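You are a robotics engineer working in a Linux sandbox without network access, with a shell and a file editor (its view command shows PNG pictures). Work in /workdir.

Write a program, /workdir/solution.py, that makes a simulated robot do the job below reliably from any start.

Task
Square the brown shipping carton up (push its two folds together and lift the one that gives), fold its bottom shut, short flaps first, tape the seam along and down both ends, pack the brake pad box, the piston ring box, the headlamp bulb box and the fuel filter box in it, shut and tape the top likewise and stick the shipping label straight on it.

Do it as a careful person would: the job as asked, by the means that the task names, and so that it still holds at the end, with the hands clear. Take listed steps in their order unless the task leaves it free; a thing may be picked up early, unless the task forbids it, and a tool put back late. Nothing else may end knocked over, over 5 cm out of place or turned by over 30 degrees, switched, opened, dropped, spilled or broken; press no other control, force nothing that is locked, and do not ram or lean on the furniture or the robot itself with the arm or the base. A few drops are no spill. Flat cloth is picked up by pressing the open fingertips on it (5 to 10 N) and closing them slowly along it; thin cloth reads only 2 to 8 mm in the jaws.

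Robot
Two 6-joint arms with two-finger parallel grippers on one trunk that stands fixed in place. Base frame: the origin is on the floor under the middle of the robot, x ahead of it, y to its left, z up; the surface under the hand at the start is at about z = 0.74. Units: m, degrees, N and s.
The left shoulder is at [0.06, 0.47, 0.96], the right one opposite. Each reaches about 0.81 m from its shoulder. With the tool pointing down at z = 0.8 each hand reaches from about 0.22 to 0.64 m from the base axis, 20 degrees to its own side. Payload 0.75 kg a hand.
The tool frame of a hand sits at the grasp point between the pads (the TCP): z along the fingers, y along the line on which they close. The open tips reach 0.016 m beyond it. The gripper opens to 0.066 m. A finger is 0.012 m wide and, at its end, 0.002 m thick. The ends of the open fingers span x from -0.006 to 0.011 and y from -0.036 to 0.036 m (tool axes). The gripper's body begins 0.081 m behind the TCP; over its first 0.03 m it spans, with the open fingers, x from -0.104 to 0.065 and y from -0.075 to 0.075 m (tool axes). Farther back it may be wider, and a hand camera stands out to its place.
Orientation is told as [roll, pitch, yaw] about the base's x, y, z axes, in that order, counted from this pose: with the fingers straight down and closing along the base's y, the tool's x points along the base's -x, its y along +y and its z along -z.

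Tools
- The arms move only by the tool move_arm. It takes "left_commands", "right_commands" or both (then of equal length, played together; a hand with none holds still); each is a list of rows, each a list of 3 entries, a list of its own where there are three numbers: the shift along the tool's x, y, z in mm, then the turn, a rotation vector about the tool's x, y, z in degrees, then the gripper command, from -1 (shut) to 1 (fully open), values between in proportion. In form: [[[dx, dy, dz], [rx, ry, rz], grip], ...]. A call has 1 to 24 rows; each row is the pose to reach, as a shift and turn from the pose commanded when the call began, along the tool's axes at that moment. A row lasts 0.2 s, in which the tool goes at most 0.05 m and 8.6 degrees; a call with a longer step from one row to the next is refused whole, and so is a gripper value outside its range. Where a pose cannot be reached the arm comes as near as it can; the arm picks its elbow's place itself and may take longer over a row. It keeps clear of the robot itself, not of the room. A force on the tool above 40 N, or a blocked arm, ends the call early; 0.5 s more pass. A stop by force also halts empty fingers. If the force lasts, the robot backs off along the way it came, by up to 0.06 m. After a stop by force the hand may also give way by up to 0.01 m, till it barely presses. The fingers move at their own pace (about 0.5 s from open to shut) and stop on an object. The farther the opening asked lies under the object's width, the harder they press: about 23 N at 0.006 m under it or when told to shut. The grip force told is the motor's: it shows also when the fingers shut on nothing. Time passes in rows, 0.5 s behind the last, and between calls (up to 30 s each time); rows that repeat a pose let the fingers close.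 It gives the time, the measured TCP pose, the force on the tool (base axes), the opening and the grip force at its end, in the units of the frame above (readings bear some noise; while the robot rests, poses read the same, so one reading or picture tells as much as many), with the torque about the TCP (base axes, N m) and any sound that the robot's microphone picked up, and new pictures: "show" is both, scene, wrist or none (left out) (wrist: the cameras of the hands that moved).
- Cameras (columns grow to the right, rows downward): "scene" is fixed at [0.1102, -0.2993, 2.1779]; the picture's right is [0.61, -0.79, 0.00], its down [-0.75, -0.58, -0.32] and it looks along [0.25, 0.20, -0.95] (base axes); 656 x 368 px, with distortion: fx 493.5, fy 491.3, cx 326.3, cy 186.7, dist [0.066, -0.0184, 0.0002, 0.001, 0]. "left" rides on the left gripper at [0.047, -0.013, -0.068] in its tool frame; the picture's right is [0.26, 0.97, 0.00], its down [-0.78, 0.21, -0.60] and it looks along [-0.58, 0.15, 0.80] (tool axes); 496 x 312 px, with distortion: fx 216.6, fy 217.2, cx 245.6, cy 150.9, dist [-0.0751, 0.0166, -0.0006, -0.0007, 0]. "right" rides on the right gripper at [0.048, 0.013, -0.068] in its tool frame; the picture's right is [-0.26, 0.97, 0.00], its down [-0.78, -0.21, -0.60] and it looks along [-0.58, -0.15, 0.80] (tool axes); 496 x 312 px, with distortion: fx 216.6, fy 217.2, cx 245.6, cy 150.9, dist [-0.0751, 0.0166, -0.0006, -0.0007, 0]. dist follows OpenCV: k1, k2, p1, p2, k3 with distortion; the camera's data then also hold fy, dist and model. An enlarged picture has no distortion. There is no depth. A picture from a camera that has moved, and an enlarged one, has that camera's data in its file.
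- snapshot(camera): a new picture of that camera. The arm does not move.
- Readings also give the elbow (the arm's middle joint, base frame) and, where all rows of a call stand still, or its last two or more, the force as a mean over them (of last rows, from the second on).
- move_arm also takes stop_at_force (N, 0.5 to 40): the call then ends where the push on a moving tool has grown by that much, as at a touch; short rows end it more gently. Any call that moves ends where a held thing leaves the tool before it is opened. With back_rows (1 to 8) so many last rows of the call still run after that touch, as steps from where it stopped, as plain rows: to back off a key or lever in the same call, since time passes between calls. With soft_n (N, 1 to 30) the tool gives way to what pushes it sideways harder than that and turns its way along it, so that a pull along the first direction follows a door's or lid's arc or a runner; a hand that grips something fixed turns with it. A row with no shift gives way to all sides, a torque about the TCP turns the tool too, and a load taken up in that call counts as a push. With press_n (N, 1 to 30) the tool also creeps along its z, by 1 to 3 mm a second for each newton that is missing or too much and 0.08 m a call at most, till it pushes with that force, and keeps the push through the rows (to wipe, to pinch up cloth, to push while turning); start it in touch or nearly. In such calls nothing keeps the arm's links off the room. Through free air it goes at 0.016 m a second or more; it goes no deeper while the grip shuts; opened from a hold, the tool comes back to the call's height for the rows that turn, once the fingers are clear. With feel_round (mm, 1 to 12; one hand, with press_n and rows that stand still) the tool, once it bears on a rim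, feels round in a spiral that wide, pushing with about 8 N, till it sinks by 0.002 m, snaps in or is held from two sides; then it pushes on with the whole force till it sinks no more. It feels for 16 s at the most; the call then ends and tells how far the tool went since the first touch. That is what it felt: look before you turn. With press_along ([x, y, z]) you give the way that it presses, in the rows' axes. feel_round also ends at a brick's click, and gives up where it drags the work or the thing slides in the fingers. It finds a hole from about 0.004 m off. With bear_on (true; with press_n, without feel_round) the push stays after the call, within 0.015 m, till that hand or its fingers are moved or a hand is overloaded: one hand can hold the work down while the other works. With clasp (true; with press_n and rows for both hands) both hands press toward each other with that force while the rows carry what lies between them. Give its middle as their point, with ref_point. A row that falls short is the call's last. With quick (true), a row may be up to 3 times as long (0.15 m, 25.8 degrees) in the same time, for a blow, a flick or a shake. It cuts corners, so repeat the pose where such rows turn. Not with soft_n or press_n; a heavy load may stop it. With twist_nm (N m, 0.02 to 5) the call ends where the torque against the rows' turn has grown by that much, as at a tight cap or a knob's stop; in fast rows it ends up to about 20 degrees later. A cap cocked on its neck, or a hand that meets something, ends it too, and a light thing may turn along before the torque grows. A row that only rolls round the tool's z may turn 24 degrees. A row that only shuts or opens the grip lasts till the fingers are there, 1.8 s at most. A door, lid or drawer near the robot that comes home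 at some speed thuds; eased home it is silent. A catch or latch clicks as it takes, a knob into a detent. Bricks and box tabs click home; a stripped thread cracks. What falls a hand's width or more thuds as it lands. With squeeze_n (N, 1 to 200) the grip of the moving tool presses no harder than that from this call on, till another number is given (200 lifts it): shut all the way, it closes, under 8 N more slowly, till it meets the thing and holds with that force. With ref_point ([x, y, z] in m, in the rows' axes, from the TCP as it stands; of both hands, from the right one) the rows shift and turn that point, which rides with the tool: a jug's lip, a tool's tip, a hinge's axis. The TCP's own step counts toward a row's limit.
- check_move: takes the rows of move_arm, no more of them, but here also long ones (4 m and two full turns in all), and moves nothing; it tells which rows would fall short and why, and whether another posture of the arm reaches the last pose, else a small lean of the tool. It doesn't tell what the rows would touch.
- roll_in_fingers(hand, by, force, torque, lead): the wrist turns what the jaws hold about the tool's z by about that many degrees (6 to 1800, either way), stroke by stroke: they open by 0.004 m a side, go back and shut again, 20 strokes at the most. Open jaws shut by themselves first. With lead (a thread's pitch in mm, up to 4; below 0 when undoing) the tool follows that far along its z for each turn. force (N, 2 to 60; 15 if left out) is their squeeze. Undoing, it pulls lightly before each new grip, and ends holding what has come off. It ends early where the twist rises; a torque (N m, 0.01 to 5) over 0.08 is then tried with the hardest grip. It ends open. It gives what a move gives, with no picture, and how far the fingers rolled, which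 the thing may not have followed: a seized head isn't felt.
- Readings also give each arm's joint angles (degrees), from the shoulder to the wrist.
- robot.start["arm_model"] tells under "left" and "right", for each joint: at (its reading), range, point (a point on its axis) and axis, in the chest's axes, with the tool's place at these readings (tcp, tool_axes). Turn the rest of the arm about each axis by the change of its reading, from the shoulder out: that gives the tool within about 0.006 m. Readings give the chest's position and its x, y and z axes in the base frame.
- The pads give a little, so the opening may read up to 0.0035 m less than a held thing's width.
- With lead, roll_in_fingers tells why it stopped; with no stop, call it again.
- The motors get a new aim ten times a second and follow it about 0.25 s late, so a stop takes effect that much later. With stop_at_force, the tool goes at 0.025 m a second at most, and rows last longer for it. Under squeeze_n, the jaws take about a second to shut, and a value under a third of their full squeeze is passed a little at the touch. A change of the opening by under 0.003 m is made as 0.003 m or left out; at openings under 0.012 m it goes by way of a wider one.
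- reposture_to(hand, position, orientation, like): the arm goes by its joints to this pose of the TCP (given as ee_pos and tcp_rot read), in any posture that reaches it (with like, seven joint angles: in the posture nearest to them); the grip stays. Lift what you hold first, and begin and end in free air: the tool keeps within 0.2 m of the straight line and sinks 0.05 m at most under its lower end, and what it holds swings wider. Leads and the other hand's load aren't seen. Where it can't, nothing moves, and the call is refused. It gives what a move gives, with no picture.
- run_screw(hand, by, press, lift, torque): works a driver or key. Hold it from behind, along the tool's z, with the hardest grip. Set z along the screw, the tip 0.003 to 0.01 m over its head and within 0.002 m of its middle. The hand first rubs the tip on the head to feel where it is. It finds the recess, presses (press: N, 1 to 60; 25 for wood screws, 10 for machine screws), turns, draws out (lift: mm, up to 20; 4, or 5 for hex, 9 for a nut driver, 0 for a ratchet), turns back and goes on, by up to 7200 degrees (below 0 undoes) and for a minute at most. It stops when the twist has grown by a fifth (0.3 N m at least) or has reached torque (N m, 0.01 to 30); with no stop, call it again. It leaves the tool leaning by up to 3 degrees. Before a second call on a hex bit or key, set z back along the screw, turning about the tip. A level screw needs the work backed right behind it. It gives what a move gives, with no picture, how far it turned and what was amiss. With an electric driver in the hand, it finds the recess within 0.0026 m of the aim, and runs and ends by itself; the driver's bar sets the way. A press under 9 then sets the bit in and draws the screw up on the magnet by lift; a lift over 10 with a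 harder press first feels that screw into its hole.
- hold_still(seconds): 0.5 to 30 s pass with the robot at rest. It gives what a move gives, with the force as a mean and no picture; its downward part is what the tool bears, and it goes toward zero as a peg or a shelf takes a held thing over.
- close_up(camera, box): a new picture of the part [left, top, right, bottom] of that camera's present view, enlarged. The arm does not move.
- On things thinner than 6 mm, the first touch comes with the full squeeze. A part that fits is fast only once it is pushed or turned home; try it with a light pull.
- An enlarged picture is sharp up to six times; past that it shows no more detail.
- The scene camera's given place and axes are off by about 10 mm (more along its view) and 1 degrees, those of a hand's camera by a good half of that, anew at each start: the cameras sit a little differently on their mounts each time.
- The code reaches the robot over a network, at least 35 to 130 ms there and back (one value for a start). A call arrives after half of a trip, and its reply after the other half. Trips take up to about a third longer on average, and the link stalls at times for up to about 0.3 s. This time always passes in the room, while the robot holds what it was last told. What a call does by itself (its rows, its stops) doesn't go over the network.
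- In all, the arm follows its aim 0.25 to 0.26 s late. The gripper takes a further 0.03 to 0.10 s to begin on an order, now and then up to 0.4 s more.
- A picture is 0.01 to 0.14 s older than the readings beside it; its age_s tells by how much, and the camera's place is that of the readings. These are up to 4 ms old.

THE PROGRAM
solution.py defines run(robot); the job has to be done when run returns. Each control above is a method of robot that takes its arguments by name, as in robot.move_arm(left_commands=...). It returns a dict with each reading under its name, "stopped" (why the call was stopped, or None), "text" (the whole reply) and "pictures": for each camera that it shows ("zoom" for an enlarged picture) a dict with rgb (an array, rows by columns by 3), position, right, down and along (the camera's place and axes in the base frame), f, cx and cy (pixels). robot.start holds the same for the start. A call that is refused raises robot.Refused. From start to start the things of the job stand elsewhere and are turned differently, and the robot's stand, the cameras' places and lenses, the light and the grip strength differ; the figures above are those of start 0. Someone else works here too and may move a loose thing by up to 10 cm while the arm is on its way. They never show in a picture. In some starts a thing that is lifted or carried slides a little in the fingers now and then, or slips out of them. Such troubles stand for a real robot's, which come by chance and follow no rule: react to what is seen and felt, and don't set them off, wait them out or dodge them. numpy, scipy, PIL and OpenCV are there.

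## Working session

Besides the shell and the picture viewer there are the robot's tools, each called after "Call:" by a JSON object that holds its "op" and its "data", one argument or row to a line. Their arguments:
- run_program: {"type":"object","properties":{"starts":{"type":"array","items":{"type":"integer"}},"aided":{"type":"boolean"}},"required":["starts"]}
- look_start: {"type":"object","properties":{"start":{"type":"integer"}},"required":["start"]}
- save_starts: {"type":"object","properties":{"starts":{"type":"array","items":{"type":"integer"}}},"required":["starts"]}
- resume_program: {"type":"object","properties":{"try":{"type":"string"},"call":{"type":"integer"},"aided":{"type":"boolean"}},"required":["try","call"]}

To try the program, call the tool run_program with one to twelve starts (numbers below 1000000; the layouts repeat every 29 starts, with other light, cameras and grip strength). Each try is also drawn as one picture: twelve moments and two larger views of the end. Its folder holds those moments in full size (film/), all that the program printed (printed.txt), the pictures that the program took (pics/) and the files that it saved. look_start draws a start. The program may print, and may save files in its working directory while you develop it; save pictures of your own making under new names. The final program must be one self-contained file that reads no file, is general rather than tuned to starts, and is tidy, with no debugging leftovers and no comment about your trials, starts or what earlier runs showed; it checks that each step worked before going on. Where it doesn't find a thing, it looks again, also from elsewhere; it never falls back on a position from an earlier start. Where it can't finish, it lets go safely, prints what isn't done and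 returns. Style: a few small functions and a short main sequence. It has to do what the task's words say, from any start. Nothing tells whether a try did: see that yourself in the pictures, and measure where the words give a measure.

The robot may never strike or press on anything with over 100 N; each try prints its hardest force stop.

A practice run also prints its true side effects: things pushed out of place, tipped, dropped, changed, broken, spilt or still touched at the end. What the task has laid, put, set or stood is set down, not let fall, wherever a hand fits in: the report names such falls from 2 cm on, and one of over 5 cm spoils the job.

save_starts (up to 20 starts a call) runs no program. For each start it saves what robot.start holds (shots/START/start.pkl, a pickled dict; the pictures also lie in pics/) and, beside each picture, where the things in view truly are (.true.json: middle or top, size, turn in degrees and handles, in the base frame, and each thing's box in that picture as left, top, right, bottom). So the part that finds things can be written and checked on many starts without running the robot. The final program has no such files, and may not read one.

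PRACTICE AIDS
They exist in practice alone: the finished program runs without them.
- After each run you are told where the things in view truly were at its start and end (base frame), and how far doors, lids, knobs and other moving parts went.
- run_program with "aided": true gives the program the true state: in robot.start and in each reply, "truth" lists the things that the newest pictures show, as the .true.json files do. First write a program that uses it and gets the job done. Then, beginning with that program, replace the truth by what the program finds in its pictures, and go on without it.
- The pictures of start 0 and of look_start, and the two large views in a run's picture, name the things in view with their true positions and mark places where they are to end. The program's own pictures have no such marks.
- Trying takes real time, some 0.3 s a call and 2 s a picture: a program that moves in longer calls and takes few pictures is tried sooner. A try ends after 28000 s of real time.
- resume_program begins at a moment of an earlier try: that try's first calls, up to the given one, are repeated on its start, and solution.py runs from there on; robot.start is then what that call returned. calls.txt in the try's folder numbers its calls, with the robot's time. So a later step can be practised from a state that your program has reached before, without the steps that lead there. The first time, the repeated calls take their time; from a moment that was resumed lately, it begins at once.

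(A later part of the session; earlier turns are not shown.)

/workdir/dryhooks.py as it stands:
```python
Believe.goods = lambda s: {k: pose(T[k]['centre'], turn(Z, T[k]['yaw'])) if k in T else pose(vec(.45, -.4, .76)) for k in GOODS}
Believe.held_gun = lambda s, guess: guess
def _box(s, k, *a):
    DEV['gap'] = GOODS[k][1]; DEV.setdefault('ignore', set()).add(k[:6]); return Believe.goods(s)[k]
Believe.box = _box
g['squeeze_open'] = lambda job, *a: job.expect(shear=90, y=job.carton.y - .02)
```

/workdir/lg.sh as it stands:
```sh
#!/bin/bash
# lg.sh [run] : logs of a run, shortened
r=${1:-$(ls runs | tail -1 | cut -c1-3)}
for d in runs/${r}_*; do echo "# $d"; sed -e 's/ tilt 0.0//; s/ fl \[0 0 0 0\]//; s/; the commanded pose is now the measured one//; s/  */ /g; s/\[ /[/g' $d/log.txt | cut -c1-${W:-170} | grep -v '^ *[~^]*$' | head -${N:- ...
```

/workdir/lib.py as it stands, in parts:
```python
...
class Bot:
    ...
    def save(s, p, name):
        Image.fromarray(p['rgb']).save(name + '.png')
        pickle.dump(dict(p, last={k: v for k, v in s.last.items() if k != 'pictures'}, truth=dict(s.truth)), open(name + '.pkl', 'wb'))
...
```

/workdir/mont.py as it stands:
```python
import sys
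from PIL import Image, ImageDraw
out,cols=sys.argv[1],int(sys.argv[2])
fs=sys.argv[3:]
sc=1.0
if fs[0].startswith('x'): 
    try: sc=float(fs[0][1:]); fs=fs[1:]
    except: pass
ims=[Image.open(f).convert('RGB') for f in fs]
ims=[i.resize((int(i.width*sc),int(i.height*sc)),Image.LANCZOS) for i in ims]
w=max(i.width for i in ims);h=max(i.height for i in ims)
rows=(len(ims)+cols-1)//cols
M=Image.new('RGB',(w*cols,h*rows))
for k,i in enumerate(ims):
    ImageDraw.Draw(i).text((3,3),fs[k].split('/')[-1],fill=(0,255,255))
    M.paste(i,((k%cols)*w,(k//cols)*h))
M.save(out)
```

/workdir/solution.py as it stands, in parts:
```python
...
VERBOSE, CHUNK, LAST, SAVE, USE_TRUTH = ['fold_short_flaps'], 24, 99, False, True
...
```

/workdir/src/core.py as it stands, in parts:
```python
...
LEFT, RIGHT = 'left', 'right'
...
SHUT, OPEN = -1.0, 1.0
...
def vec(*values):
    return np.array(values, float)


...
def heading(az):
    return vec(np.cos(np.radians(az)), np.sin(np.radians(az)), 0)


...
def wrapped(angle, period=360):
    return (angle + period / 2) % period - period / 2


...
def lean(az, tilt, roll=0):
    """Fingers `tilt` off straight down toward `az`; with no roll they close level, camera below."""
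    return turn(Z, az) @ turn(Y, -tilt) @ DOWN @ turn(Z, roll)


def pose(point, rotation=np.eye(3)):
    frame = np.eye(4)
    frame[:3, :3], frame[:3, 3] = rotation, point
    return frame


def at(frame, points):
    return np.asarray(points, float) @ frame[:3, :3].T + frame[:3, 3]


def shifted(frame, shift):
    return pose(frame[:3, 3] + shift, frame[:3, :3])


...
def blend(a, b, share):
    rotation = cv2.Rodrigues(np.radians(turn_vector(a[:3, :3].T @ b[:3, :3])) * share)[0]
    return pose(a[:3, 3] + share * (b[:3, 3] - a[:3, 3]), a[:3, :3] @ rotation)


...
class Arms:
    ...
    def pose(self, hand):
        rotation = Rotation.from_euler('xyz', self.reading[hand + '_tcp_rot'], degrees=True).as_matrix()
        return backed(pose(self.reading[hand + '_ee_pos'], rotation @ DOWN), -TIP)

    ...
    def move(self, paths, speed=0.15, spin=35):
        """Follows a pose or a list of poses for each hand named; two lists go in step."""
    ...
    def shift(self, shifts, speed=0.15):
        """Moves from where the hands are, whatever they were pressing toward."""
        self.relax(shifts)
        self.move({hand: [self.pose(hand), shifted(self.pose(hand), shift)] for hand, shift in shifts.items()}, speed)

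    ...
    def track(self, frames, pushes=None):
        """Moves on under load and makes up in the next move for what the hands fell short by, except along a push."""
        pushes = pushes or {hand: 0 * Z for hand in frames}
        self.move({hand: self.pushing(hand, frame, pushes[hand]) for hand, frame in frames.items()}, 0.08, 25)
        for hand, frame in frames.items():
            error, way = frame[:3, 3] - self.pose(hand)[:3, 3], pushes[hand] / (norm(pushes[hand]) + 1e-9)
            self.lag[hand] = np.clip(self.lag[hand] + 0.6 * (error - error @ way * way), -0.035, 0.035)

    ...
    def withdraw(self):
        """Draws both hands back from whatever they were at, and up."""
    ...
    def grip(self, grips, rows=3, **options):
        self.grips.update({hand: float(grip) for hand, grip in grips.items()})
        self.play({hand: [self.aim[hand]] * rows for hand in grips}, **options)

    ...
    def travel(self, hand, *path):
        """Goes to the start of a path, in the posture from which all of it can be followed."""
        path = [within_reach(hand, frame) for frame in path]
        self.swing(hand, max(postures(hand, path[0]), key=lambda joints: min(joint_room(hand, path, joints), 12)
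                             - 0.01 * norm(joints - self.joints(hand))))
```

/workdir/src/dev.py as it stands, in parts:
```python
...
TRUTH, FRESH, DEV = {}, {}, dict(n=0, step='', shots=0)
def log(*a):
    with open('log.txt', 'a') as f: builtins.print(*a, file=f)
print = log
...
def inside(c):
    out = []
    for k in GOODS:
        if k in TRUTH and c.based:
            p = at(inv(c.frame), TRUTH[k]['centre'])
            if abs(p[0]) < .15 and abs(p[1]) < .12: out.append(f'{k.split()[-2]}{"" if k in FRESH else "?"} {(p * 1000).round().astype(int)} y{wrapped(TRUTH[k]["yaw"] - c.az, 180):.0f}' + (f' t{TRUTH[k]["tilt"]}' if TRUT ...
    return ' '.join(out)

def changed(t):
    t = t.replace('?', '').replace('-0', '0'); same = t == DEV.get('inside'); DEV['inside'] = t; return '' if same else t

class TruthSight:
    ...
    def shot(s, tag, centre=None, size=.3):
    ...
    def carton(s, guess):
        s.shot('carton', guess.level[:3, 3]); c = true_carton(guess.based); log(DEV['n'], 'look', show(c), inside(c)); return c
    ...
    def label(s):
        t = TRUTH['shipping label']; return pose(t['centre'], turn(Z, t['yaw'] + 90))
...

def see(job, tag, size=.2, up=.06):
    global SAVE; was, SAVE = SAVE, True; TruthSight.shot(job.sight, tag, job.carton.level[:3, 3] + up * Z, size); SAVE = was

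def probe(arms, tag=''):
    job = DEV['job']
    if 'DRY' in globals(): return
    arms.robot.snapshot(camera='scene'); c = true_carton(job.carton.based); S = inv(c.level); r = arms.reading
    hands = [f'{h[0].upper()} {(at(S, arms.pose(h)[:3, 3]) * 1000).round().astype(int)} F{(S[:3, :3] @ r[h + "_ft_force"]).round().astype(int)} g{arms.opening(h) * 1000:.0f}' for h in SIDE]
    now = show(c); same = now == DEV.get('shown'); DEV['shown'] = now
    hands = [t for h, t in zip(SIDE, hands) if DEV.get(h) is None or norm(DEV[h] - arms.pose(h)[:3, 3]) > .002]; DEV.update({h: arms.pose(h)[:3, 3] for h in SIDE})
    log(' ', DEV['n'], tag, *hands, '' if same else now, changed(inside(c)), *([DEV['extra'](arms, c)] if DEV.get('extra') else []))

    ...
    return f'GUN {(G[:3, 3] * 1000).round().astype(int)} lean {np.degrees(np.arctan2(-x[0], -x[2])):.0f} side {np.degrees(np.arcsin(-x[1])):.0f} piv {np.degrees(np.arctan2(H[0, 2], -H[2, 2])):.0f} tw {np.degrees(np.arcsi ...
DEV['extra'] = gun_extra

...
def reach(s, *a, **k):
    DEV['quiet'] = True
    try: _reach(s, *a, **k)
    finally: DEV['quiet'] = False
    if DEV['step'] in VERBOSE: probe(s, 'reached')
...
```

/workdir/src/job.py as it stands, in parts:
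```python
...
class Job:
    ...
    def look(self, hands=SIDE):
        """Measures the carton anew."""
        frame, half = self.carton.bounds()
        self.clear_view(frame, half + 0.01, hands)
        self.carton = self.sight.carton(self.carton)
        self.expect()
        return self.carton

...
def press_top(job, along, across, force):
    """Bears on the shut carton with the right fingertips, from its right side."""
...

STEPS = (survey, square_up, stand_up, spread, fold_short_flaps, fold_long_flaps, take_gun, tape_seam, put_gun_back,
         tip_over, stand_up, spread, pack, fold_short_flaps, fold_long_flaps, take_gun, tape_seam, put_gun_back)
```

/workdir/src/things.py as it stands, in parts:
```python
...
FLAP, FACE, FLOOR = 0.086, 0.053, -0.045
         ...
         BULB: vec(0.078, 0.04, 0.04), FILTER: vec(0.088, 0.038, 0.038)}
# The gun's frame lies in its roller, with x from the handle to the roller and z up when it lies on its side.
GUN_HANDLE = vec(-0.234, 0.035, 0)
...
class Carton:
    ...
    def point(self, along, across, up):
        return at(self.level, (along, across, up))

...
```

View /workdir/start0/pics/000_scene.png

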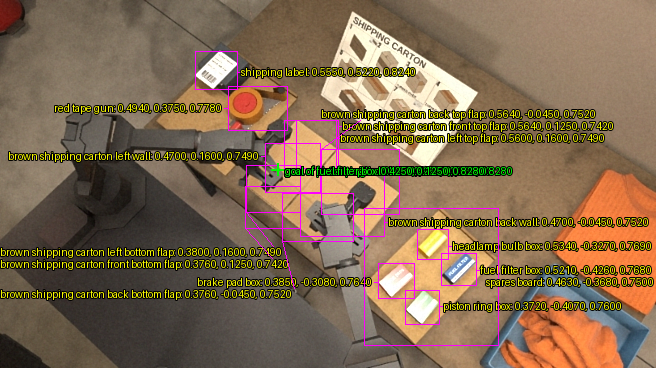

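```bash
cd /workdir; cat e15.py; cat k3.py | head -40; python3 - <<'E'
import json
for t in json.load(open('shots/3/pics/000_scene.true.json')): print(t)
E
```

```text
def run(robot):
    b = begin(robot); L=V(.498,.522,.824); R=lean(0,68,90)
    def lr(t):
        log(b.n,t,tips(b,'left'),b.F('left'),b.gap('left'),{k:v for k,v in b.fresh.get('shipping label',{}).items() if k!='name'})
    b.move(left=shifted(b.cmd['left'],Z*.12),grip=dict(left=.3)); T=tip(V(.46,.522,.92),R); b.jump('left',T,like=ik('left',T,V(0,0,0,0,-50,-90))[0]); log(b.q('left'))
    b.go(left=tip(L-X*.02+Z*.004,R),v=.06); b.snap('left','a'); lr('before')
    b.go(left=tip(L+X*.016-Z*.004,R),v=.05); b.snap('left','b'); lr('in')
    b.hand(left=-1,rest=4); b.snap('left','c'); lr('shut')
    for k in range(3):
        b.move(left=shifted(b.cmd['left'],V(-.01,0,.02)),v=.04,show='wrist'); lr('up')
    b.snap('left','d'); b.see(L,.12,'e')
    b.move(left=shifted(b.cmd['left'],V(-.04,0,.08)),v=.06,show='wrist'); lr('up')
    b.snap('left','f')
    b.dump()
exec(open('/workdir/solution.py').read())
import builtins; P=builtins.print
cases=((dict(x=.39,y=.023,az=41.4),(.555,.522)),(dict(x=.39,y=-.039,az=38),(.5,.36)),(dict(x=.435,y=.063,az=47.6),(.6,.524)),(dict(x=.39,y=.047,az=43),(.476,.574)))
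for roll in (90,-90):
 for flip in (0,-180):
  for tilt in (55,45):
    for place,L in cases:
        c=Carton(**place,based=True); s=1 if flip==0 else -1
        a=pose(vec(L[0]-.045,L[1],.822),lean(0,68,roll)); b=pose(c.point(-.05*s,.036,FACE+.004),lean(c.az+flip,tilt,roll))
        path=[shifted(a,-.04*X),a,shifted(a,.15*Z)]+[pose(a[:3,3]+(b[:3,3]-a[:3,3])*u+.15*Z,lean((c.az+flip)*u,68+(tilt-68)*u,roll)) for u in np.linspace(0,1,12)]+[b,backed(b,.05)]
        out=[]
        for q in postures(LEFT,path[0]):
            qs=[]
            for f in path: q=following(LEFT,f,q); qs.append(q)
            qs=np.array(qs); out.append(f'room {min((qs-LOWEST).min(),(HIGHEST-qs).min()):.0f} min5 {abs(qs[:,4]).min():.0f} end {qs[-2,3:].round()}')
        P(roll,flip,tilt,'span %.3f'%max(norm(backed(f,HAND)[:3,3]-SHOULDER[LEFT]) for f in path),[o for o in out if not o.startswith('room -')] or 'no')
time_s
things
```

```bash
cd /workdir; python3 - <<'E'
import json
for t in json.load(open('shots/3/pics/000_scene.true.json'))['things']: print(t)
E
cat >> src/things.py <<'E'
E
python3 - <<'E'
s=open('/workdir/src/job.py').read()
a=s.index('STEPS = (')
s=s[:a]+'''def label_hand(job, hang):
    """The left hand's pose when the label's free end touches the left flap and the rest stands at this angle."""
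    end = job.carton.point(-LABEL[0] / 2, 0.038, FACE + 0.003)
    toward = heading(job.carton.az) * np.cos(np.radians(hang)) + Z * np.sin(np.radians(hang))
    return pose(end + (LABEL[0] - 0.012) * toward, lean(job.carton.az - 180, 52, -90))


def take_label(job):
    """Pinches the edge that stands out from the feeder, and brings the label over the carton from its far end."""
    arms, along = job.arms, job.label[:3, 0]
    pinch, over = job.label @ pose(vec(0.012 - LABEL[0] / 2, 0, -0.002), lean(0, 68, -90)), shifted(label_hand(job, 40), 0.03 * Z)
    before = shifted(pinch, 0.008 * Z - 0.036 * along)
    way = [shifted(pinch, vec(*rise)) for rise in ((-0.02, 0, 0.04), (-0.04, 0, 0.14))]
    way += [pose(blend(way[-1], over, share)[:3, 3], lean((job.carton.az - 180) * share, 68 - 16 * share, -90)) for share in np.linspace(0.1, 1, 10)]
    arms.grip({LEFT: 0.3}, 1)
    arms.travel(LEFT, shifted(before, 0.08 * Z), before, pinch, *way, label_hand(job, 0))
    arms.reach({LEFT: before})
    arms.reach({LEFT: pinch}, 0.05)
    arms.grip({LEFT: SHUT}, 4)
    arms.move({LEFT: way[:2]}, 0.05)
    arms.move({LEFT: way[2:]})
    arms.reach({LEFT: over})
    see(job, 'over', .15)


def stick_label(job):
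    arms = job.arms
    for hang in (40, 30, 20, 10, 0):
        arms.track({LEFT: label_hand(job, hang)})
    see(job, 'laid', .15)
    arms.grip({RIGHT: SHUT}, 1)
    above = pose(job.carton.point(-0.035, 0.038, FACE + 0.06), lean(job.carton.az + 58, 42))
    arms.travel(RIGHT, above)
    press_top(job, -0.035, 0.038, 8)
    arms.grip({LEFT: -0.7})
    last = label_hand(job, 0)
    arms.move({LEFT: [shifted(last, 0.03 * heading(job.carton.az) + 0.004 * Z), shifted(last, 0.05 * heading(job.carton.az) + 0.08 * Z)]}, 0.04)
    see(job, 'left', .15)
    for along in (0, 0.04):
        arms.shift({RIGHT: 0.015 * Z})
        press_top(job, along, 0.038, 8)
    arms.withdraw()
    job.look()


STEPS = (survey, square_up, stand_up, spread, fold_short_flaps, fold_long_flaps, take_gun, tape_seam, put_gun_back,
         tip_over, stand_up, spread, pack, fold_short_flaps, fold_long_flaps, take_gun, tape_seam, put_gun_back, take_label, stick_label)
'''
open('/workdir/src/job.py','w').write(s)
s=open('/workdir/src/things.py').read()
s=s.replace("# The gun's frame lies","LABEL = vec(0.114, 0.076)\n# The gun's frame lies")
open('/workdir/src/things.py','w').write(s)
s=open('/workdir/src/dev.py').read()
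s=s.replace("DEV['extra'] = gun_extra","""def label_extra(arms, c):
    l = FRESH.get('shipping label')
    return l and f"LABEL {(at(inv(c.frame), l['centre']) * 1000).round().astype(int)} yaw {wrapped(l['yaw'] + 90 - c.az, 180):.0f} tilt {l['tilt']}"
DEV['extra'] = lambda arms, c: (label_extra if 'label' in DEV['step'] else gun_extra)(arms, c)""")
open('/workdir/src/dev.py','w').write(s)
E
./b.py; python3 dry2.py 17 3 0 5 | grep -E "label|ERR|end"; ./b.py -r 97 18 -v take_label,stick_label
```

```text
{'name': 'brake pad box', 'centre': [0.435, -0.424, 0.764], 'size': [0.085, 0.052, 0.03], 'yaw': -17.0, 'tilt': 0, 'foot_top_z': [0.749, 0.779], 'box': [443, 180, 480, 222]}
{'name': 'brown shipping carton inside', 'top': [0.37, -0.008, 0.828], 'size': [0.228, 0.158], 'yaw': -96.0}
{'name': 'piston ring box', 'centre': [0.412, -0.522, 0.76], 'size': [0.075, 0.055, 0.022], 'yaw': -10.0, 'tilt': 0, 'foot_top_z': [0.749, 0.771], 'box': [484, 198, 518, 236]}
{'name': 'headlamp bulb box', 'centre': [0.581, -0.458, 0.769], 'size': [0.078, 0.04, 0.04], 'yaw': -12.0, 'tilt': 0, 'foot_top_z': [0.749, 0.789], 'box': [466, 128, 494, 166]}
{'name': 'fuel filter box', 'centre': [0.558, -0.556, 0.768], 'size': [0.088, 0.038, 0.038], 'yaw': -15.0, 'tilt': 0, 'foot_top_z': [0.749, 0.787], 'box': [504, 153, 522, 183]}
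{'name': 'shipping label', 'centre': [0.504, 0.413, 0.824], 'size': [0.076, 0.114, 0.0], 'yaw': -92.0, 'tilt': 0, 'foot_top_z': [0.823, 0.825], 'box': [103, 87, 148, 135]}
{'name': 'brown shipping carton left bottom flap', 'centre': [0.328, 0.032, 0.749], 'handles': [[0.291, 0.008, 0.75]], 'moves': 'turns', 'axis': [-0.1, -0.99, 0.03], 'pivot': [0.371, 0.027, 0.749], 'now': 0.0, 'shut_open': [90.0, 0.0], 'box': [232, 188, 306, 238]}
{'name': 'brown shipping carton front bottom flap', 'centre': [0.321, -0.003, 0.742], 'handles': [[0.29, 0.039, 0.742]], 'moves': 'turns', 'axis': [0.1, 0.99, 0.0], 'pivot': [0.364, -0.007, 0.742], 'now': 0.0, 'shut_open': [90.0, 0.0], 'box': [232, 208, 324, 249]}
{'name': 'brown shipping carton left wall', 'centre': [0.418, 0.022, 0.749], 'moves': 'turns', 'axis': [-0.99, 0.1, 0.0], 'pivot': [0.409, -0.062, 0.75], 'now': 2.0, 'shut_open': [90.0, 0.0], 'box': [242, 159, 317, 206]}
{'name': 'brown shipping carton left top flap', 'centre': [0.507, 0.013, 0.749], 'handles': [[0.542, 0.01, 0.749]], 'moves': 'turns', 'axis': [0.1, 0.99, -0.03], 'pivot': [0.464, 0.018, 0.749], 'now': 0.0, 'shut_open': [90.0, 0.0], 'box': [280, 129, 326, 171]}
{'name': 'brown shipping carton front top flap', 'centre': [0.508, -0.022, 0.742], 'handles': [[0.542, -0.026, 0.742]], 'moves': 'turns', 'axis': [-0.1, -0.99, 0.0], 'pivot': [0.465, -0.018, 0.742], 'now': 0.0, 'shut_open': [90.0, 0.0], 'box': [284, 129, 328, 169]}
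{'name': 'brown shipping carton back bottom flap', 'centre': [0.304, -0.172, 0.752], 'handles': [[0.265, -0.207, 0.752]], 'moves': 'turns', 'axis': [-0.1, -0.99, 0.0], 'pivot': [0.346, -0.176, 0.752], 'now': 0.0, 'shut_open': [90.0, 0.0], 'box': [298, 208, 401, 267]}
{'name': 'brown shipping carton back wall', 'centre': [0.397, -0.182, 0.752], 'moves': 'turns', 'axis': [-0.99, 0.1, 0.0], 'pivot': [0.385, -0.301, 0.75], 'now': 178.0, 'shut_open': [90.0, 0.0], 'box': [306, 169, 412, 233]}
{'name': 'brown shipping carton right wall', 'centre': [0.393, -0.217, 0.745], 'moves': 'turns', 'axis': [-0.99, 0.1, 0.0], 'pivot': [0.402, -0.132, 0.743], 'now': 2.0, 'shut_open': [90.0, 0.0]}
{'name': 'brown shipping carton back top flap', 'centre': [0.49, -0.191, 0.752], 'handles': [[0.525, -0.195, 0.752]], 'moves': 'turns', 'axis': [0.1, 0.99, 0.0], 'pivot': [0.447, -0.187, 0.752], 'now': 0.0, 'shut_open': [90.0, 0.0], 'box': [320, 139, 418, 194]}
{'name': 'spares board', 'centre': [0.507, -0.492, 0.75], 'size': [0.21, 0.34, 0.021], 'yaw': -103.0, 'tilt': 0, 'foot_top_z': [0.74, 0.761], 'box': [426, 105, 532, 260]}
== end call 314 t 590
ERR [17, 3, 0, 5] ck (most recent call last):
  File "<string>", line 976, in take_label
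resume 097_start17 call 626
```

```bash
cd /workdir; sed -i 's/^def see(job, tag, size=.2, up=.06):/def see(job, tag, size=.2, up=.06):\n    if "DRY" in globals(): return/' src/dev.py; ./b.py; python3 dry2.py 17 3 0 5 | grep -E "label|ERR|end"; ./b.py -r 97 18 -v take_label,stick_label
```

```text
== end call 334 t 620
stick_label: l limit q4 x4: 7@5 7@0 6@17 6@3
stick_label: l leans x4: 14@3 13@17 13@5 13@0
resume 097_start17 call 626
```

```bash
cd /workdir; ./b.py; V=1 python3 dry2.py 17 | tail -32 | cut -c1-200
```

```text
271 l hits handle 3 {'left': array([  18.103,   22.059,  119.688,   -6.412,   28.89 , -156.535]), 'right': array([  44.585,   57.268,   50.014, -142.9  ,  -57.295,  108.214])}
271 l hits handle 3 {'left': array([  18.103,   22.059,  119.688,   -6.412,   28.89 , -156.535]), 'right': array([  44.585,   57.268,   50.014, -142.9  ,  -57.295,  108.214])}
271 l hits handle 3 {'left': array([  18.103,   22.059,  119.688,   -6.412,   28.89 , -156.535]), 'right': array([  44.585,   57.268,   50.014, -142.9  ,  -57.295,  108.214])}
271 l hits handle 3 {'left': array([  18.103,   22.059,  119.688,   -6.412,   28.89 , -156.535]), 'right': array([  44.585,   57.268,   50.014, -142.9  ,  -57.295,  108.214])}
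271 l hits handle 3 {'left': array([  18.103,   22.059,  119.688,   -6.412,   28.89 , -156.535]), 'right': array([  44.585,   57.268,   50.014, -142.9  ,  -57.295,  108.214])}
271 l hits handle 3 {'left': array([  18.103,   22.059,  119.688,   -6.412,   28.89 , -156.535]), 'right': array([  44.585,   57.268,   50.014, -142.9  ,  -57.295,  108.214])}
298 l hits handle -1 {'left': array([  18.103,   21.442,  119.631,   -6.279,   29.561, -156.688]), 'right': array([  37.749,   25.25 ,   92.827, -135.55 ,  -53.276,   92.245])}
299 l hits handle -1 {'left': array([  18.103,   21.442,  119.631,   -6.279,   29.561, -156.688]), 'right': array([  37.749,   25.25 ,   92.827, -135.55 ,  -53.276,   92.245])}
299 l hits handle -1 {'left': array([  18.103,   21.442,  119.631,   -6.279,   29.561, -156.688]), 'right': array([  37.749,   25.25 ,   92.827, -135.55 ,  -53.276,   92.245])}
299 l hits handle -1 {'left': array([  18.103,   21.442,  119.631,   -6.279,   29.561, -156.688]), 'right': array([  37.749,   25.25 ,   92.827, -135.55 ,  -53.276,   92.245])}
330 l limit q4 -1 {'left': array([  24.466,   48.165,   49.132, -132.088, -103.672,  158.942]), 'right': array([  48.743,   48.627,   63.914, -138.604,  -49.255,  106.017])}
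330 l limit q4 1 {'left': array([  23.338,   49.139,   45.508, -131.814, -106.036,  160.223]), 'right': array([  48.743,   48.627,   63.914, -138.604,  -49.255,  106.017])}
330 l limit q4 4 {'left': array([  22.227,   50.459,   41.228, -131.353, -108.587,  161.788]), 'right': array([  48.743,   48.627,   63.914, -138.604,  -49.255,  106.017])}
330 l limit q4 6 {'left': array([  21.134,   52.287,   35.968, -130.616, -111.42 ,  163.8  ]), 'right': array([  48.743,   48.627,   63.914, -138.604,  -49.255,  106.017])}
330 l leans 13 {'left': array([  21.134,   52.287,   35.968, -130.616, -111.42 ,  163.8  ]), 'right': array([  48.743,   48.627,   63.914, -138.604,  -49.255,  106.017])}
331 l limit q4 6 {'left': array([  20.852,   50.382,   36.841, -129.773, -110.905,  164.669]), 'right': array([  48.743,   48.627,   63.914, -138.604,  -49.255,  106.017])}
331 l limit q4 5 {'left': array([  20.577,   48.632,   37.41 , -128.906, -110.462,  165.664]), 'right': array([  48.743,   48.627,   63.914, -138.604,  -49.255,  106.017])}
331 l limit q4 5 {'left': array([  20.308,   47.026,   37.697, -128.023, -110.079,  166.778]), 'right': array([  48.743,   48.627,   63.914, -138.604,  -49.255,  106.017])}
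331 l limit q4 5 {'left': array([  20.045,   45.561,   37.712, -127.127, -109.747,  168.007]), 'right': array([  48.743,   48.627,   63.914, -138.604,  -49.255,  106.017])}
331 l limit q4 4 {'left': array([  19.79 ,   44.236,   37.459, -126.222, -109.458,  169.351]), 'right': array([  48.743,   48.627,   63.914, -138.604,  -49.255,  106.017])}
331 l limit q4 4 {'left': array([  19.541,   43.056,   36.933, -125.311, -109.21 ,  170.814]), 'right': array([  48.743,   48.627,   63.914, -138.604,  -49.255,  106.017])}
331 l limit q4 4 {'left': array([  19.3  ,   42.028,   36.121, -124.394, -109.   ,  172.4  ]), 'right': array([  48.743,   48.627,   63.914, -138.604,  -49.255,  106.017])}
331 l limit q4 4 {'left': array([  19.067,   41.165,   34.999, -123.471, -108.831,  174.123]), 'right': array([  48.743,   48.627,   63.914, -138.604,  -49.255,  106.017])}
== end call 334 t 620
fold_short_flaps: l leans x1: 11@17
take_gun: l hits handle x1: 3@17
tape_seam: l leans x1: 6@17
put_gun_back: l hits handle x1: -1@17
tip_over: l hits handle x1: 9@17
pack: r leans x1: 16@17
stick_label: l limit q4 x1: 6@17
stick_label: l leans x1: 13@17
```

```bash
cd /workdir; python3 - <<'E'
s=open('/workdir/src/job.py').read()
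s=s.replace("lean(job.carton.az - 180, 52, -90))","lean(job.carton.az - 180, 46, -90))").replace("68 - 16 * share","68 - 22 * share")
s=s.replace("""    arms.move({LEFT: [shifted(last, 0.03 * heading(job.carton.az) + 0.004 * Z), shifted(last, 0.05 * heading(job.carton.az) + 0.08 * Z)]}, 0.04)
""","""    arms.move({LEFT: [shifted(last, 0.022 * heading(job.carton.az) + 0.008 * Z),
                      pose(job.carton.point(0.08, 0.08, FACE + 0.08), lean(job.carton.az - 160, 35, -90))]}, 0.04)
""")
open('/workdir/src/job.py','w').write(s)
E
./b.py; python3 dry2.py 17 3 0 5 | grep -E "label|ERR|end"; ./b.py -r 97 18 -v take_label,stick_label
```

```text
== end call 335 t 622
stick_label: l limit q5 x4: 9@17 9@5 9@3 9@0
resume 097_start17 call 626
```

Call:
{"op": "resume_program", "data": {
  "try": "097_start17",
  "call": 626,
  "aided": true
}}

```text
start 17: the program ran to its end; ended at 856 s after 77 calls; force stops 0; side effects: none; picture: runs/098_start17/film.png
truly, at the start (base frame, m): brake pad box middle [0.406, -0.43, 0.764], turned 56.0 degrees; brown shipping carton inside top [0.426, 0.155, 0.828], turned -94.0 degrees; piston ring box middle [0.492, -0.48, 0.76], turned 63.0 degrees; headlamp bulb box middle [0.481, -0.3, 0.769], turned 61.0 degrees; fuel filter box middle [0.568, -0.35, 0.768], turned 58.0 degrees; shipping label middle [0.539, 0.524, 0.824], turned -90.0 degrees; brown shipping carton back bottom flap middle [0.364, -0.011, 0.752], turned to 0.0 degrees (shut 90.0, open 0.0); brown shipping carton front bottom flap middle [0.377, 0.159, 0.742], turned to 0.0 degrees (shut 90.0, open 0.0); brown shipping carton left bottom flap middle [0.383, 0.193, 0.749], turned to 0.0 degrees (shut 90.0, open 0.0); brown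 shipping carton back wall middle [0.458, -0.018, 0.752], turned to 178.0 degrees (shut 90.0, open 0.0); brown shipping carton left wall middle [0.473, 0.187, 0.749], turned to 2.0 degrees (shut 90.0, open 0.0); brown shipping carton back top flap middle [0.551, -0.024, 0.752], turned to 0.0 degrees (shut 90.0, open 0.0); spares board middle [0.492, -0.381, 0.75], turned -30.0 degrees; brown shipping carton left top flap middle [0.562, 0.18, 0.749], turned to 0.0 degrees (shut 90.0, open 0.0); brown shipping carton front top flap middle [0.564, 0.145, 0.742], turned to 0.0 degrees (shut 90.0, open 0.0)
truly, at the end (base frame, m): brown shipping carton middle [0.443, -0.053, 0.792], turned -139.0 degrees; brake pad box middle [0.424, -0.032, 0.762], turned -140.0 degrees; piston ring box middle [0.35, 0.058, 0.757], turned -139.0 degrees; headlamp bulb box middle [0.384, 0.012, 0.767], turned 40.0 degrees; fuel filter box middle [0.381, 0.012, 0.806], turned 131.0 degrees; shipping label middle [0.368, 0.051, 0.845], turned 128.0 degrees; brown shipping carton front top flap middle [0.414, -0.02, 0.843], turned to 90.1 degrees (shut 90.0, open 0.0); brown shipping carton left top flap middle [0.444, 0.061, 0.839], turned to 90.1 degrees (shut 90.0, open 0.0); brown shipping carton back top flap middle [0.353, 0.042, 0.843], turned to 90.3 degrees (shut 90.0, open 0.0); brown shipping carton right top flap middle [0.323, -0.039, 0.839], turned to 90.1 degrees (shut 90.0, open 0.0); brown shipping carton left wall middle [0.476, 0.091, 0.792], turned to 87.7 degrees (shut 90.0, open 0.0); brown shipping carton back wall middle [0.325, 0.075, 0.792], turned to 92.3 degrees (shut 90.0, open 0.0); brown shipping carton left bottom flap middle [0.444, 0.061, 0.745], turned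 to 89.7 degrees (shut 90.0, open 0.0); brown shipping carton right wall middle [0.291, -0.068, 0.792], turned to 87.7 degrees (shut 90.0, open 0.0); brown shipping carton right bottom flap middle [0.323, -0.039, 0.745], turned to 89.7 degrees (shut 90.0, open 0.0); red tape gun middle [0.484, 0.379, 0.778], turned -2.0 degrees
truly, parts that move: brown shipping carton back bottom flap turns from 90 (shut) to 0 (open) degrees: 0 at the start, 0 to 90.1 on the way, 90.1 at the end; brown shipping carton front bottom flap turns from 90 (shut) to 0 (open) degrees: 0 at the start, 0 to 90.1 on the way, 90.1 at the end; brown shipping carton left bottom flap turns from 90 (shut) to 0 (open) degrees: 0 at the start, 0 to 89.8 on the way, 89.7 at the end; brown shipping carton back wall turns from 90 (shut) to 0 (open) degrees: 178 at the start, 91.9 to 178 on the way, 92.3 at the end; brown shipping carton left wall turns from 90 (shut) to 0 (open) degrees: 2 at the start, 2 to 88.1 on the way, 87.7 at the end; brown shipping carton back top flap turns from 90 (shut) to 0 (open) degrees: 0 at the start, -22.5 to 90.3 on the way, 90.3 at the end; brown shipping carton left top flap turns from 90 (shut) to 0 (open) degrees: 0 at the start, 0 to 150.8 on the way, 90.1 at the end; brown shipping carton front top flap turns from 90 (shut) to 0 (open) degrees: 0 at the start, -23.9 to 90.3 on the way, 90.1 at the end
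```

```bash
cd /workdir; ./lg.sh 098; ls runs/098*/*.png; python3 mont.py v/a.png 3 runs/098*/0*.png
```

```text
# runs/098_start17
== 18 take_label call 627 t=785.6
 629 L [251 231 107] F[1 -3 -2] g43 R [-56 -65 116] F[2 0 -1] g0 (0.388,0.025) az 40 sh 92 based pad [2 -59 -31] y-1 ring [5 57 -36] y0 t3 bulb [1 1 -26] y-1 filter [-2 3
 637 reached L [371 340 37] F[-3 0 2] g43 LABEL [434 288 31] yaw -40 tilt 0
 640 reached L [400 318 29] F[-3 2 4] g43 LABEL [434 288 31] yaw -40 tilt 0
 642 L [403 316 37] F[-11 8 16] g3 LABEL [435 288 35] yaw -41 tilt 0
 644 L [369 341 160] F[0 0 -5] g0 LABEL [393 318 130] yaw -42 tilt 39
 646 L [91 101 155] F[-3 6 -1] g0 LABEL [73 90 126] yaw 26 tilt 49
 648 L [22 39 148] F[-4 9 -2] g0 LABEL [5 42 118] yaw -3 tilt 52
 652 reached L [19 37 151] F[-2 6 -1] g0 LABEL [2 40 121] yaw -3 tilt 53
== 19 stick_label call 654 t=818.4
 656 L [19 35 127] F[1 -1 2] g0 LABEL [0 38 98] yaw -3 tilt 50
 658 L [26 37 108] F[1 -1 2] g0 LABEL [0 40 87] yaw -3 tilt 38
 660 L [35 37 91] F[0 1 1] g0 LABEL [5 41 78] yaw -3 tilt 27
 662 L [40 37 75] F[1 -2 2] g0 LABEL [9 41 70] yaw -3 tilt 14
 664 L [42 37 64] F[1 0 10] g0 pad [2 -59 -31] y-1 ring [5 57 -37] y0 t3 bulb [1 1 -26] y-1 filter [-2 3 13] y-90 LABEL [10 40 65] yaw -3 tilt 0
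 668 LABEL [10 40 64] yaw -3 tilt 0
 671 reached R [-40 38 75] F[1 1 2] g0 LABEL [10 40 64] yaw -3 tilt 0
 673 R [-44 36 56] F[-5 -3 17] g0 LABEL [10 40 64] yaw -3 tilt 0
 675 L [44 38 55] F[-1 1 2] g10 pad [2 -59 -31] y-1 ring [5 57 -37] y0 t3 bulb [1 1 -26] y-1 filter [-1 3 13] y-90 LABEL [13 41 58] yaw -3 tilt 0
 677 L [77 79 115] F[3 -8 -1] g10 LABEL [14 40 52] yaw -3 tilt 0
 681 R [-46 35 56] F[3 1 -3] g0 (0.386,0.024) az 40 sh 92 based pad [2 -59 -31] y0 ring [5 58 -36] y0 t3 bulb [1 1 -26] y0 filter [-1 2 13] y90 LABEL [14 41 52] yaw -2 ti
 684 reached R [-1 37 71] F[-8 -1 1] g0 LABEL [14 41 52] yaw -2 tilt 0
 686 R [-2 36 56] F[-9 -2 18] g0 pad [2 -59 -31] y0 ring [5 57 -37] y0 t3 bulb [1 1 -26] y0 filter [-1 2 13] y90 LABEL [14 40 52] yaw -2 tilt 0
 688 R [-6 35 57] F[2 1 -1] g0 (0.386,0.023) az 40 sh 92 based pad [3 -59 -31] y0 ring [6 57 -37] y0 t3 bulb [1 0 -26] y0 filter [-1 2 13] y-89 LABEL [15 40 52] yaw -2 ti
 691 reached R [40 37 71] F[-10 0 2] g0 LABEL [15 40 52] yaw -2 tilt 0
 693 R [39 36 57] F[-4 -2 18] g0 (0.386,0.024) az 40 sh 92 based pad [3 -59 -31] y0 ring [5 57 -37] y0 t3 bulb [1 1 -26] y0 filter [0 3 13] y-89 LABEL [14 40 52] yaw -2 t
 695 L [112 92 151] F[0 0 -4] g10 LABEL [14 40 52] yaw -2 tilt 0
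 697 L [114 90 217] F[0 -1 -4] g10 pad [3 -59 -31] y0 ring [5 57 -37] y0 t3 bulb [0 1 -26] y0 filter [0 3 13] y-89 LABEL [14 40 52] yaw -2 tilt 0
 699 R [27 11 85] F[9 1 -3] g0 (0.384,0.011) az 41 sh 92 based pad [2 -59 -31] y-1 ring [5 57 -36] y0 t3 bulb [1 0 -26] y-1 filter [-1 2 13] y-90 LABEL [14 40 52] yaw -3 
 701 R [29 11 200] F[0 0 -4] g0 LABEL [14 40 52] yaw -3 tilt 0
703 look (0.384,0.011) az 41 sh 92 based pad [2 -59 -31] y-1 ring [5 57 -36] y0 t3 bulb [1 0 -26] y-1 filter [-1 2 13] y-90
== end call 703 t 855.5
runs/098_start17/0654_take_label_over.png
runs/098_start17/0666_stick_label_laid.png
runs/098_start17/0679_stick_label_left.png
runs/098_start17/film.png
```

View /workdir/v/a.png

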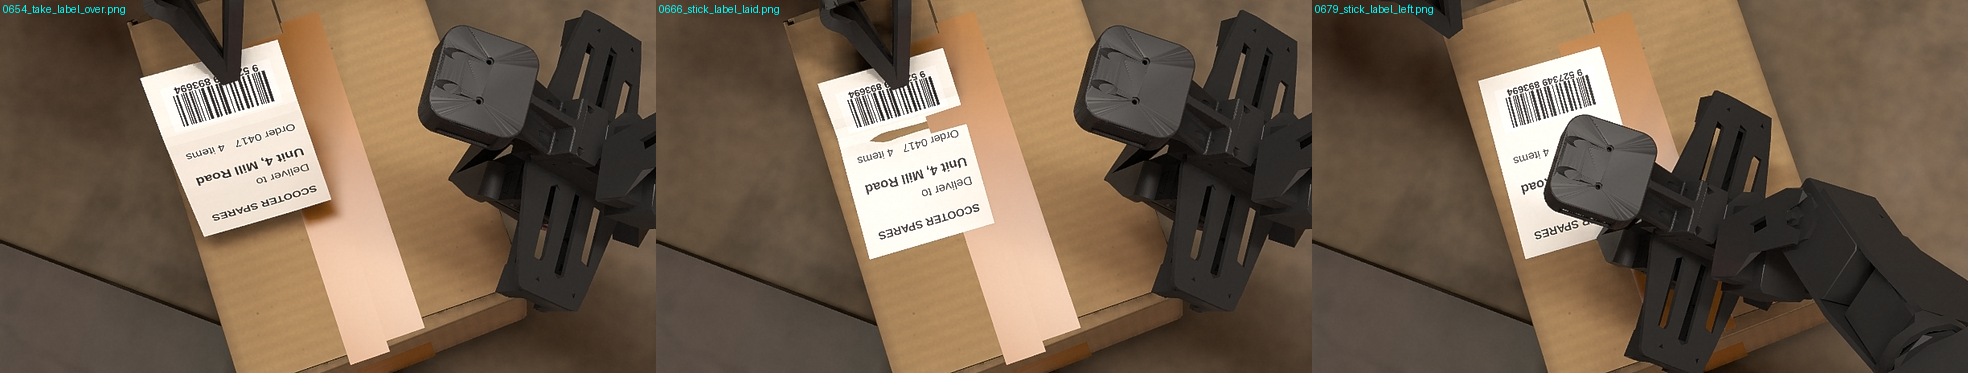

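```bash
cd /workdir; cat x5.py; ./b.py -r 98 20 -x x5.py
```

```text
def wall_views(job):
    arms, c = job.arms, job.carton
    arms.shift({RIGHT: -0.1 * heading(c.az + 90)})
    f = pose(c.point(.2, .09, .05), lean(c.az - 125, 45)); arms.travel(LEFT, f)
    Image.fromarray(arms.robot.snapshot(camera='left')['pictures']['left']['rgb']).save('far.png'); see(job, 'top')
STEPS += (wall_views,)
resume 098_start17 call 703
```

```bash
cd /workdir; cat > x5.py <<'E'

def wall_views(job):
    arms, c = job.arms, job.carton
    job.look(); see(job, 'top', .2)
    f = pose(c.point(.2, .09, .05), lean(c.az - 125, 45)); arms.travel(LEFT, f)
    Image.fromarray(arms.robot.snapshot(camera='left')['pictures']['left']['rgb']).save('far.png')
    f = pose(c.point(-.17, -.06, .09), lean(c.az + 20, 15)); arms.travel(RIGHT, f)
    Image.fromarray(arms.robot.snapshot(camera='right')['pictures']['right']['rgb']).save('near.png')
STEPS += (wall_views,)
E
./b.py -r 98 20 -x x5.py
```

```text
resume 098_start17 call 703
```

Call:
{"op": "resume_program", "data": {
  "try": "098_start17",
  "call": 703,
  "aided": true
}}

```text
start 17: the program ran to its end; ended at 869 s after 11 calls; force stops 0; side effects: none; picture: runs/099_start17/film.png
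truly, at the start (base frame, m): brake pad box middle [0.406, -0.43, 0.764], turned 56.0 degrees; brown shipping carton inside top [0.426, 0.155, 0.828], turned -94.0 degrees; piston ring box middle [0.492, -0.48, 0.76], turned 63.0 degrees; headlamp bulb box middle [0.481, -0.3, 0.769], turned 61.0 degrees; fuel filter box middle [0.568, -0.35, 0.768], turned 58.0 degrees; shipping label middle [0.539, 0.524, 0.824], turned -90.0 degrees; brown shipping carton back bottom flap middle [0.364, -0.011, 0.752], turned to 0.0 degrees (shut 90.0, open 0.0); brown shipping carton front bottom flap middle [0.377, 0.159, 0.742], turned to 0.0 degrees (shut 90.0, open 0.0); brown shipping carton left bottom flap middle [0.383, 0.193, 0.749], turned to 0.0 degrees (shut 90.0, open 0.0); brown shipping carton back wall middle [0.458, -0.018, 0.752], turned to 178.0 degrees (shut 90.0, open 0.0); brown shipping carton left wall middle [0.473, 0.187, 0.749], turned to 2.0 degrees (shut 90.0, open 0.0); brown shipping carton back top flap middle [0.551, -0.024, 0.752], turned to 0.0 degrees (shut 90.0, open 0.0); spares board middle [0.492, -0.381, 0.75], turned -30.0 degrees; brown shipping carton left top flap middle [0.562, 0.18, 0.749], turned to 0.0 degrees (shut 90.0, open 0.0); brown shipping carton front top flap middle [0.564, 0.145, 0.742], turned to 0.0 degrees (shut 90.0, open 0.0)
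truly, at the end (base frame, m): brown shipping carton middle [0.443, -0.053, 0.792], turned -139.0 degrees; shipping label middle [0.368, 0.051, 0.845], turned 128.0 degrees; brown shipping carton right top flap middle [0.323, -0.039, 0.839], turned to 90.1 degrees (shut 90.0, open 0.0); brown shipping carton right wall middle [0.291, -0.068, 0.792], turned to 87.7 degrees (shut 90.0, open 0.0); brown shipping carton left wall middle [0.476, 0.091, 0.792], turned to 87.7 degrees (shut 90.0, open 0.0); red tape gun middle [0.484, 0.379, 0.778], turned -2.0 degrees; brown shipping carton left top flap middle [0.444, 0.061, 0.839], turned to 90.1 degrees (shut 90.0, open 0.0); brown shipping carton left bottom flap middle [0.444, 0.061, 0.745], turned to 89.7 degrees (shut 90.0, open 0.0); brown shipping carton front top flap middle [0.414, -0.02, 0.843], turned to 90.1 degrees (shut 90.0, open 0.0); brown shipping carton back top flap middle [0.353, 0.042, 0.843], turned to 90.3 degrees (shut 90.0, open 0.0); brown shipping carton back wall middle [0.325, 0.075, 0.792], turned to 92.3 degrees (shut 90.0, open 0.0); tape board middle [0.479, 0.442, 0.75], turned -90.0 degrees; brown shipping carton back bottom flap middle [0.353, 0.042, 0.742], turned to 90.0 degrees (shut 90.0, open 0.0); label feeder middle [0.565, 0.524, 0.786], turned -90.0 degrees; spares board middle [0.492, -0.381, 0.75], turned -30.0 degrees; carton leaflet middle [0.814, 0.058, 0.873], turned -87.0 degrees
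truly, parts that move: brown shipping carton back bottom flap turns from 90 (shut) to 0 (open) degrees: 0 at the start, 0 to 90 on the way, 90 at the end; brown shipping carton front bottom flap turns from 90 (shut) to 0 (open) degrees: 0 at the start, 0 to 0 on the way, 0 at the end; brown shipping carton left bottom flap turns from 90 (shut) to 0 (open) degrees: 0 at the start, 0 to 89.7 on the way, 89.7 at the end; brown shipping carton back wall turns from 90 (shut) to 0 (open) degrees: 178 at the start, 92.3 to 178 on the way, 92.3 at the end; brown shipping carton left wall turns from 90 (shut) to 0 (open) degrees: 2 at the start, 2 to 87.7 on the way, 87.7 at the end; brown shipping carton back top flap turns from 90 (shut) to 0 (open) degrees: 0 at the start, 0 to 90.3 on the way, 90.3 at the end; brown shipping carton left top flap turns from 90 (shut) to 0 (open) degrees: 0 at the start, 0 to 90.6 on the way, 90.1 at the end; brown shipping carton front top flap turns from 90 (shut) to 0 (open) degrees: 0 at the start, 0 to 90.3 on the way, 90.1 at the end
```

```bash
cd /workdir; python3 mont.py v/a.png 3 runs/099*/0*top.png runs/099*/far.png runs/099*/near.png; cat mont.py
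```

```text
import sys
from PIL import Image, ImageDraw
out,cols=sys.argv[1],int(sys.argv[2])
fs=sys.argv[3:]
sc=1.0
if fs[0].startswith('x'): 
    try: sc=float(fs[0][1:]); fs=fs[1:]
    except: pass
ims=[Image.open(f).convert('RGB') for f in fs]
ims=[i.resize((int(i.width*sc),int(i.height*sc)),Image.LANCZOS) for i in ims]
w=max(i.width for i in ims);h=max(i.height for i in ims)
rows=(len(ims)+cols-1)//cols
M=Image.new('RGB',(w*cols,h*rows))
for k,i in enumerate(ims):
    ImageDraw.Draw(i).text((3,3),fs[k].split('/')[-1],fill=(0,255,255))
    M.paste(i,((k%cols)*w,(k//cols)*h))
M.save(out)
```

View /workdir/v/a.png

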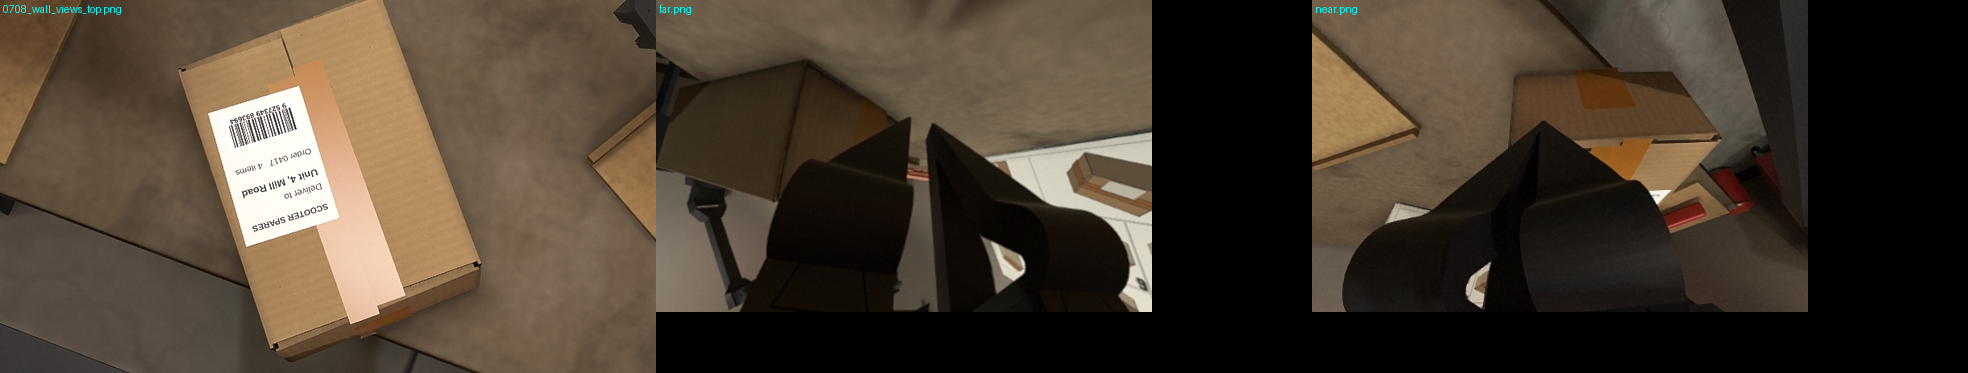

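```bash
cd /workdir; N=200 W=220 ./lg.sh 097 | sed -n '/take_gun/,$p' | sed -e 's/pad .*y-*[0-9]* GUN/GUN/' | cut -c1-200; sed -n '1,3p;70,130p' runs/097*/calls.txt | cut -c1-150 | head -5
```

```text
== 15 take_gun call 575 t=679.2
== 16 tape_seam call 594 t=717.0
== 17 put_gun_back call 618 t=769.2
== end call 626 t 785.6
1 0.1 s snapshot
2 1.9 s move_arm
3 3.2 s move_arm
70 106.3 s snapshot
71 107.3 s move_arm
```

```bash
cd /workdir; cat > x9.py <<'E'

_roll = roll
def roll(job, *a, **k):
    r = _roll(job, *a, **k); c = job.carton
    log('ROLL', np.round(a, 3).tolist(), r)
    global SAVE; was, SAVE = SAVE, True; TruthSight.shot(job.sight, 'w', c.point(-.1, 0, .02), .1); SAVE = was
    return r
E
python3 - <<'E'
s=open('/workdir/src/dev.py').read()
s=s.replace("'' if same else now, changed(inside(c)),","'' if same else now, changed(inside(c)) if DEV['step'] == 'pack' else '',")
open('/workdir/src/dev.py','w').write(s)
E
./b.py -r 97 15 -l 16 -v tape_seam -c 4 -x x9.py
```

```text
resume 097_start17 call 575
```

Call:
{"op": "resume_program", "data": {
  "try": "097_start17",
  "call": 575,
  "aided": true
}}

```text
start 17: the program ran to its end; ended at 777 s after 107 calls; force stops 0; side effects: spares carton front top is still touched; tape gun is still touched; picture: runs/100_start17/film.png
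truly, at the start (base frame, m): brake pad box middle [0.406, -0.43, 0.764], turned 56.0 degrees; brown shipping carton inside top [0.426, 0.155, 0.828], turned -94.0 degrees; piston ring box middle [0.492, -0.48, 0.76], turned 63.0 degrees; headlamp bulb box middle [0.481, -0.3, 0.769], turned 61.0 degrees; fuel filter box middle [0.568, -0.35, 0.768], turned 58.0 degrees; shipping label middle [0.539, 0.524, 0.824], turned -90.0 degrees; brown shipping carton back bottom flap middle [0.364, -0.011, 0.752], turned to 0.0 degrees (shut 90.0, open 0.0); brown shipping carton front bottom flap middle [0.377, 0.159, 0.742], turned to 0.0 degrees (shut 90.0, open 0.0); brown shipping carton left bottom flap middle [0.383, 0.193, 0.749], turned to 0.0 degrees (shut 90.0, open 0.0); brown shipping carton back wall middle [0.458, -0.018, 0.752], turned to 178.0 degrees (shut 90.0, open 0.0); brown shipping carton left wall middle [0.473, 0.187, 0.749], turned to 2.0 degrees (shut 90.0, open 0.0); brown shipping carton back top flap middle [0.551, -0.024, 0.752], turned to 0.0 degrees (shut 90.0, open 0.0); spares board middle [0.492, -0.381, 0.75], turned -30.0 degrees; brown shipping carton left top flap middle [0.562, 0.18, 0.749], turned to 0.0 degrees (shut 90.0, open 0.0); brown shipping carton front top flap middle [0.564, 0.145, 0.742], turned to 0.0 degrees (shut 90.0, open 0.0)
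truly, at the end (base frame, m): brown shipping carton middle [0.446, -0.039, 0.792], turned -140.0 degrees; brake pad box middle [0.427, -0.018, 0.762], turned -140.0 degrees; piston ring box middle [0.355, 0.073, 0.757], turned -140.0 degrees; headlamp bulb box middle [0.388, 0.027, 0.767], turned 39.0 degrees; fuel filter box middle [0.386, 0.027, 0.806], turned 130.0 degrees; shipping label middle [0.539, 0.524, 0.824], turned -90.0 degrees; brown shipping carton front top flap middle [0.419, -0.006, 0.843], turned to 90.3 degrees (shut 90.0, open 0.0); brown shipping carton right top flap middle [0.327, -0.024, 0.839], turned to 90.2 degrees (shut 90.0, open 0.0); red tape gun middle [0.571, 0.206, 0.935], turned -138.0 degrees; brown shipping carton right wall middle [0.294, -0.053, 0.792], turned to 87.7 degrees (shut 90.0, open 0.0); brown shipping carton back top flap middle [0.358, 0.057, 0.843], turned to 90.2 degrees (shut 90.0, open 0.0); brown shipping carton right bottom flap middle [0.327, -0.024, 0.745], turned to 89.8 degrees (shut 90.0, open 0.0); brown shipping carton left top flap middle [0.45, 0.075, 0.839], turned to 90.6 degrees (shut 90.0, open 0.0); brown shipping carton back bottom flap middle [0.358, 0.057, 0.742], turned to 90.1 degrees (shut 90.0, open 0.0); brown shipping carton back wall middle [0.33, 0.09, 0.792], turned to 92.3 degrees (shut 90.0, open 0.0); brown shipping carton left bottom flap middle [0.449, 0.075, 0.745], turned to 89.8 degrees (shut 90.0, open 0.0)
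truly, parts that move: brown shipping carton back bottom flap turns from 90 (shut) to 0 (open) degrees: 0 at the start, 0 to 90.1 on the way, 90.1 at the end; brown shipping carton front bottom flap turns from 90 (shut) to 0 (open) degrees: 0 at the start, 0 to 90 on the way, 90 at the end; brown shipping carton left bottom flap turns from 90 (shut) to 0 (open) degrees: 0 at the start, 0 to 89.8 on the way, 89.8 at the end; brown shipping carton back wall turns from 90 (shut) to 0 (open) degrees: 178 at the start, 91.9 to 178 on the way, 92.3 at the end; brown shipping carton left wall turns from 90 (shut) to 0 (open) degrees: 2 at the start, 2 to 88.1 on the way, 87.7 at the end; brown shipping carton back top flap turns from 90 (shut) to 0 (open) degrees: 0 at the start, -22.5 to 90.3 on the way, 90.2 at the end; brown shipping carton left top flap turns from 90 (shut) to 0 (open) degrees: 0 at the start, 0 to 150.8 on the way, 90.6 at the end; brown shipping carton front top flap turns from 90 (shut) to 0 (open) degrees: 0 at the start, -23.9 to 90.3 on the way, 90.3 at the end
```

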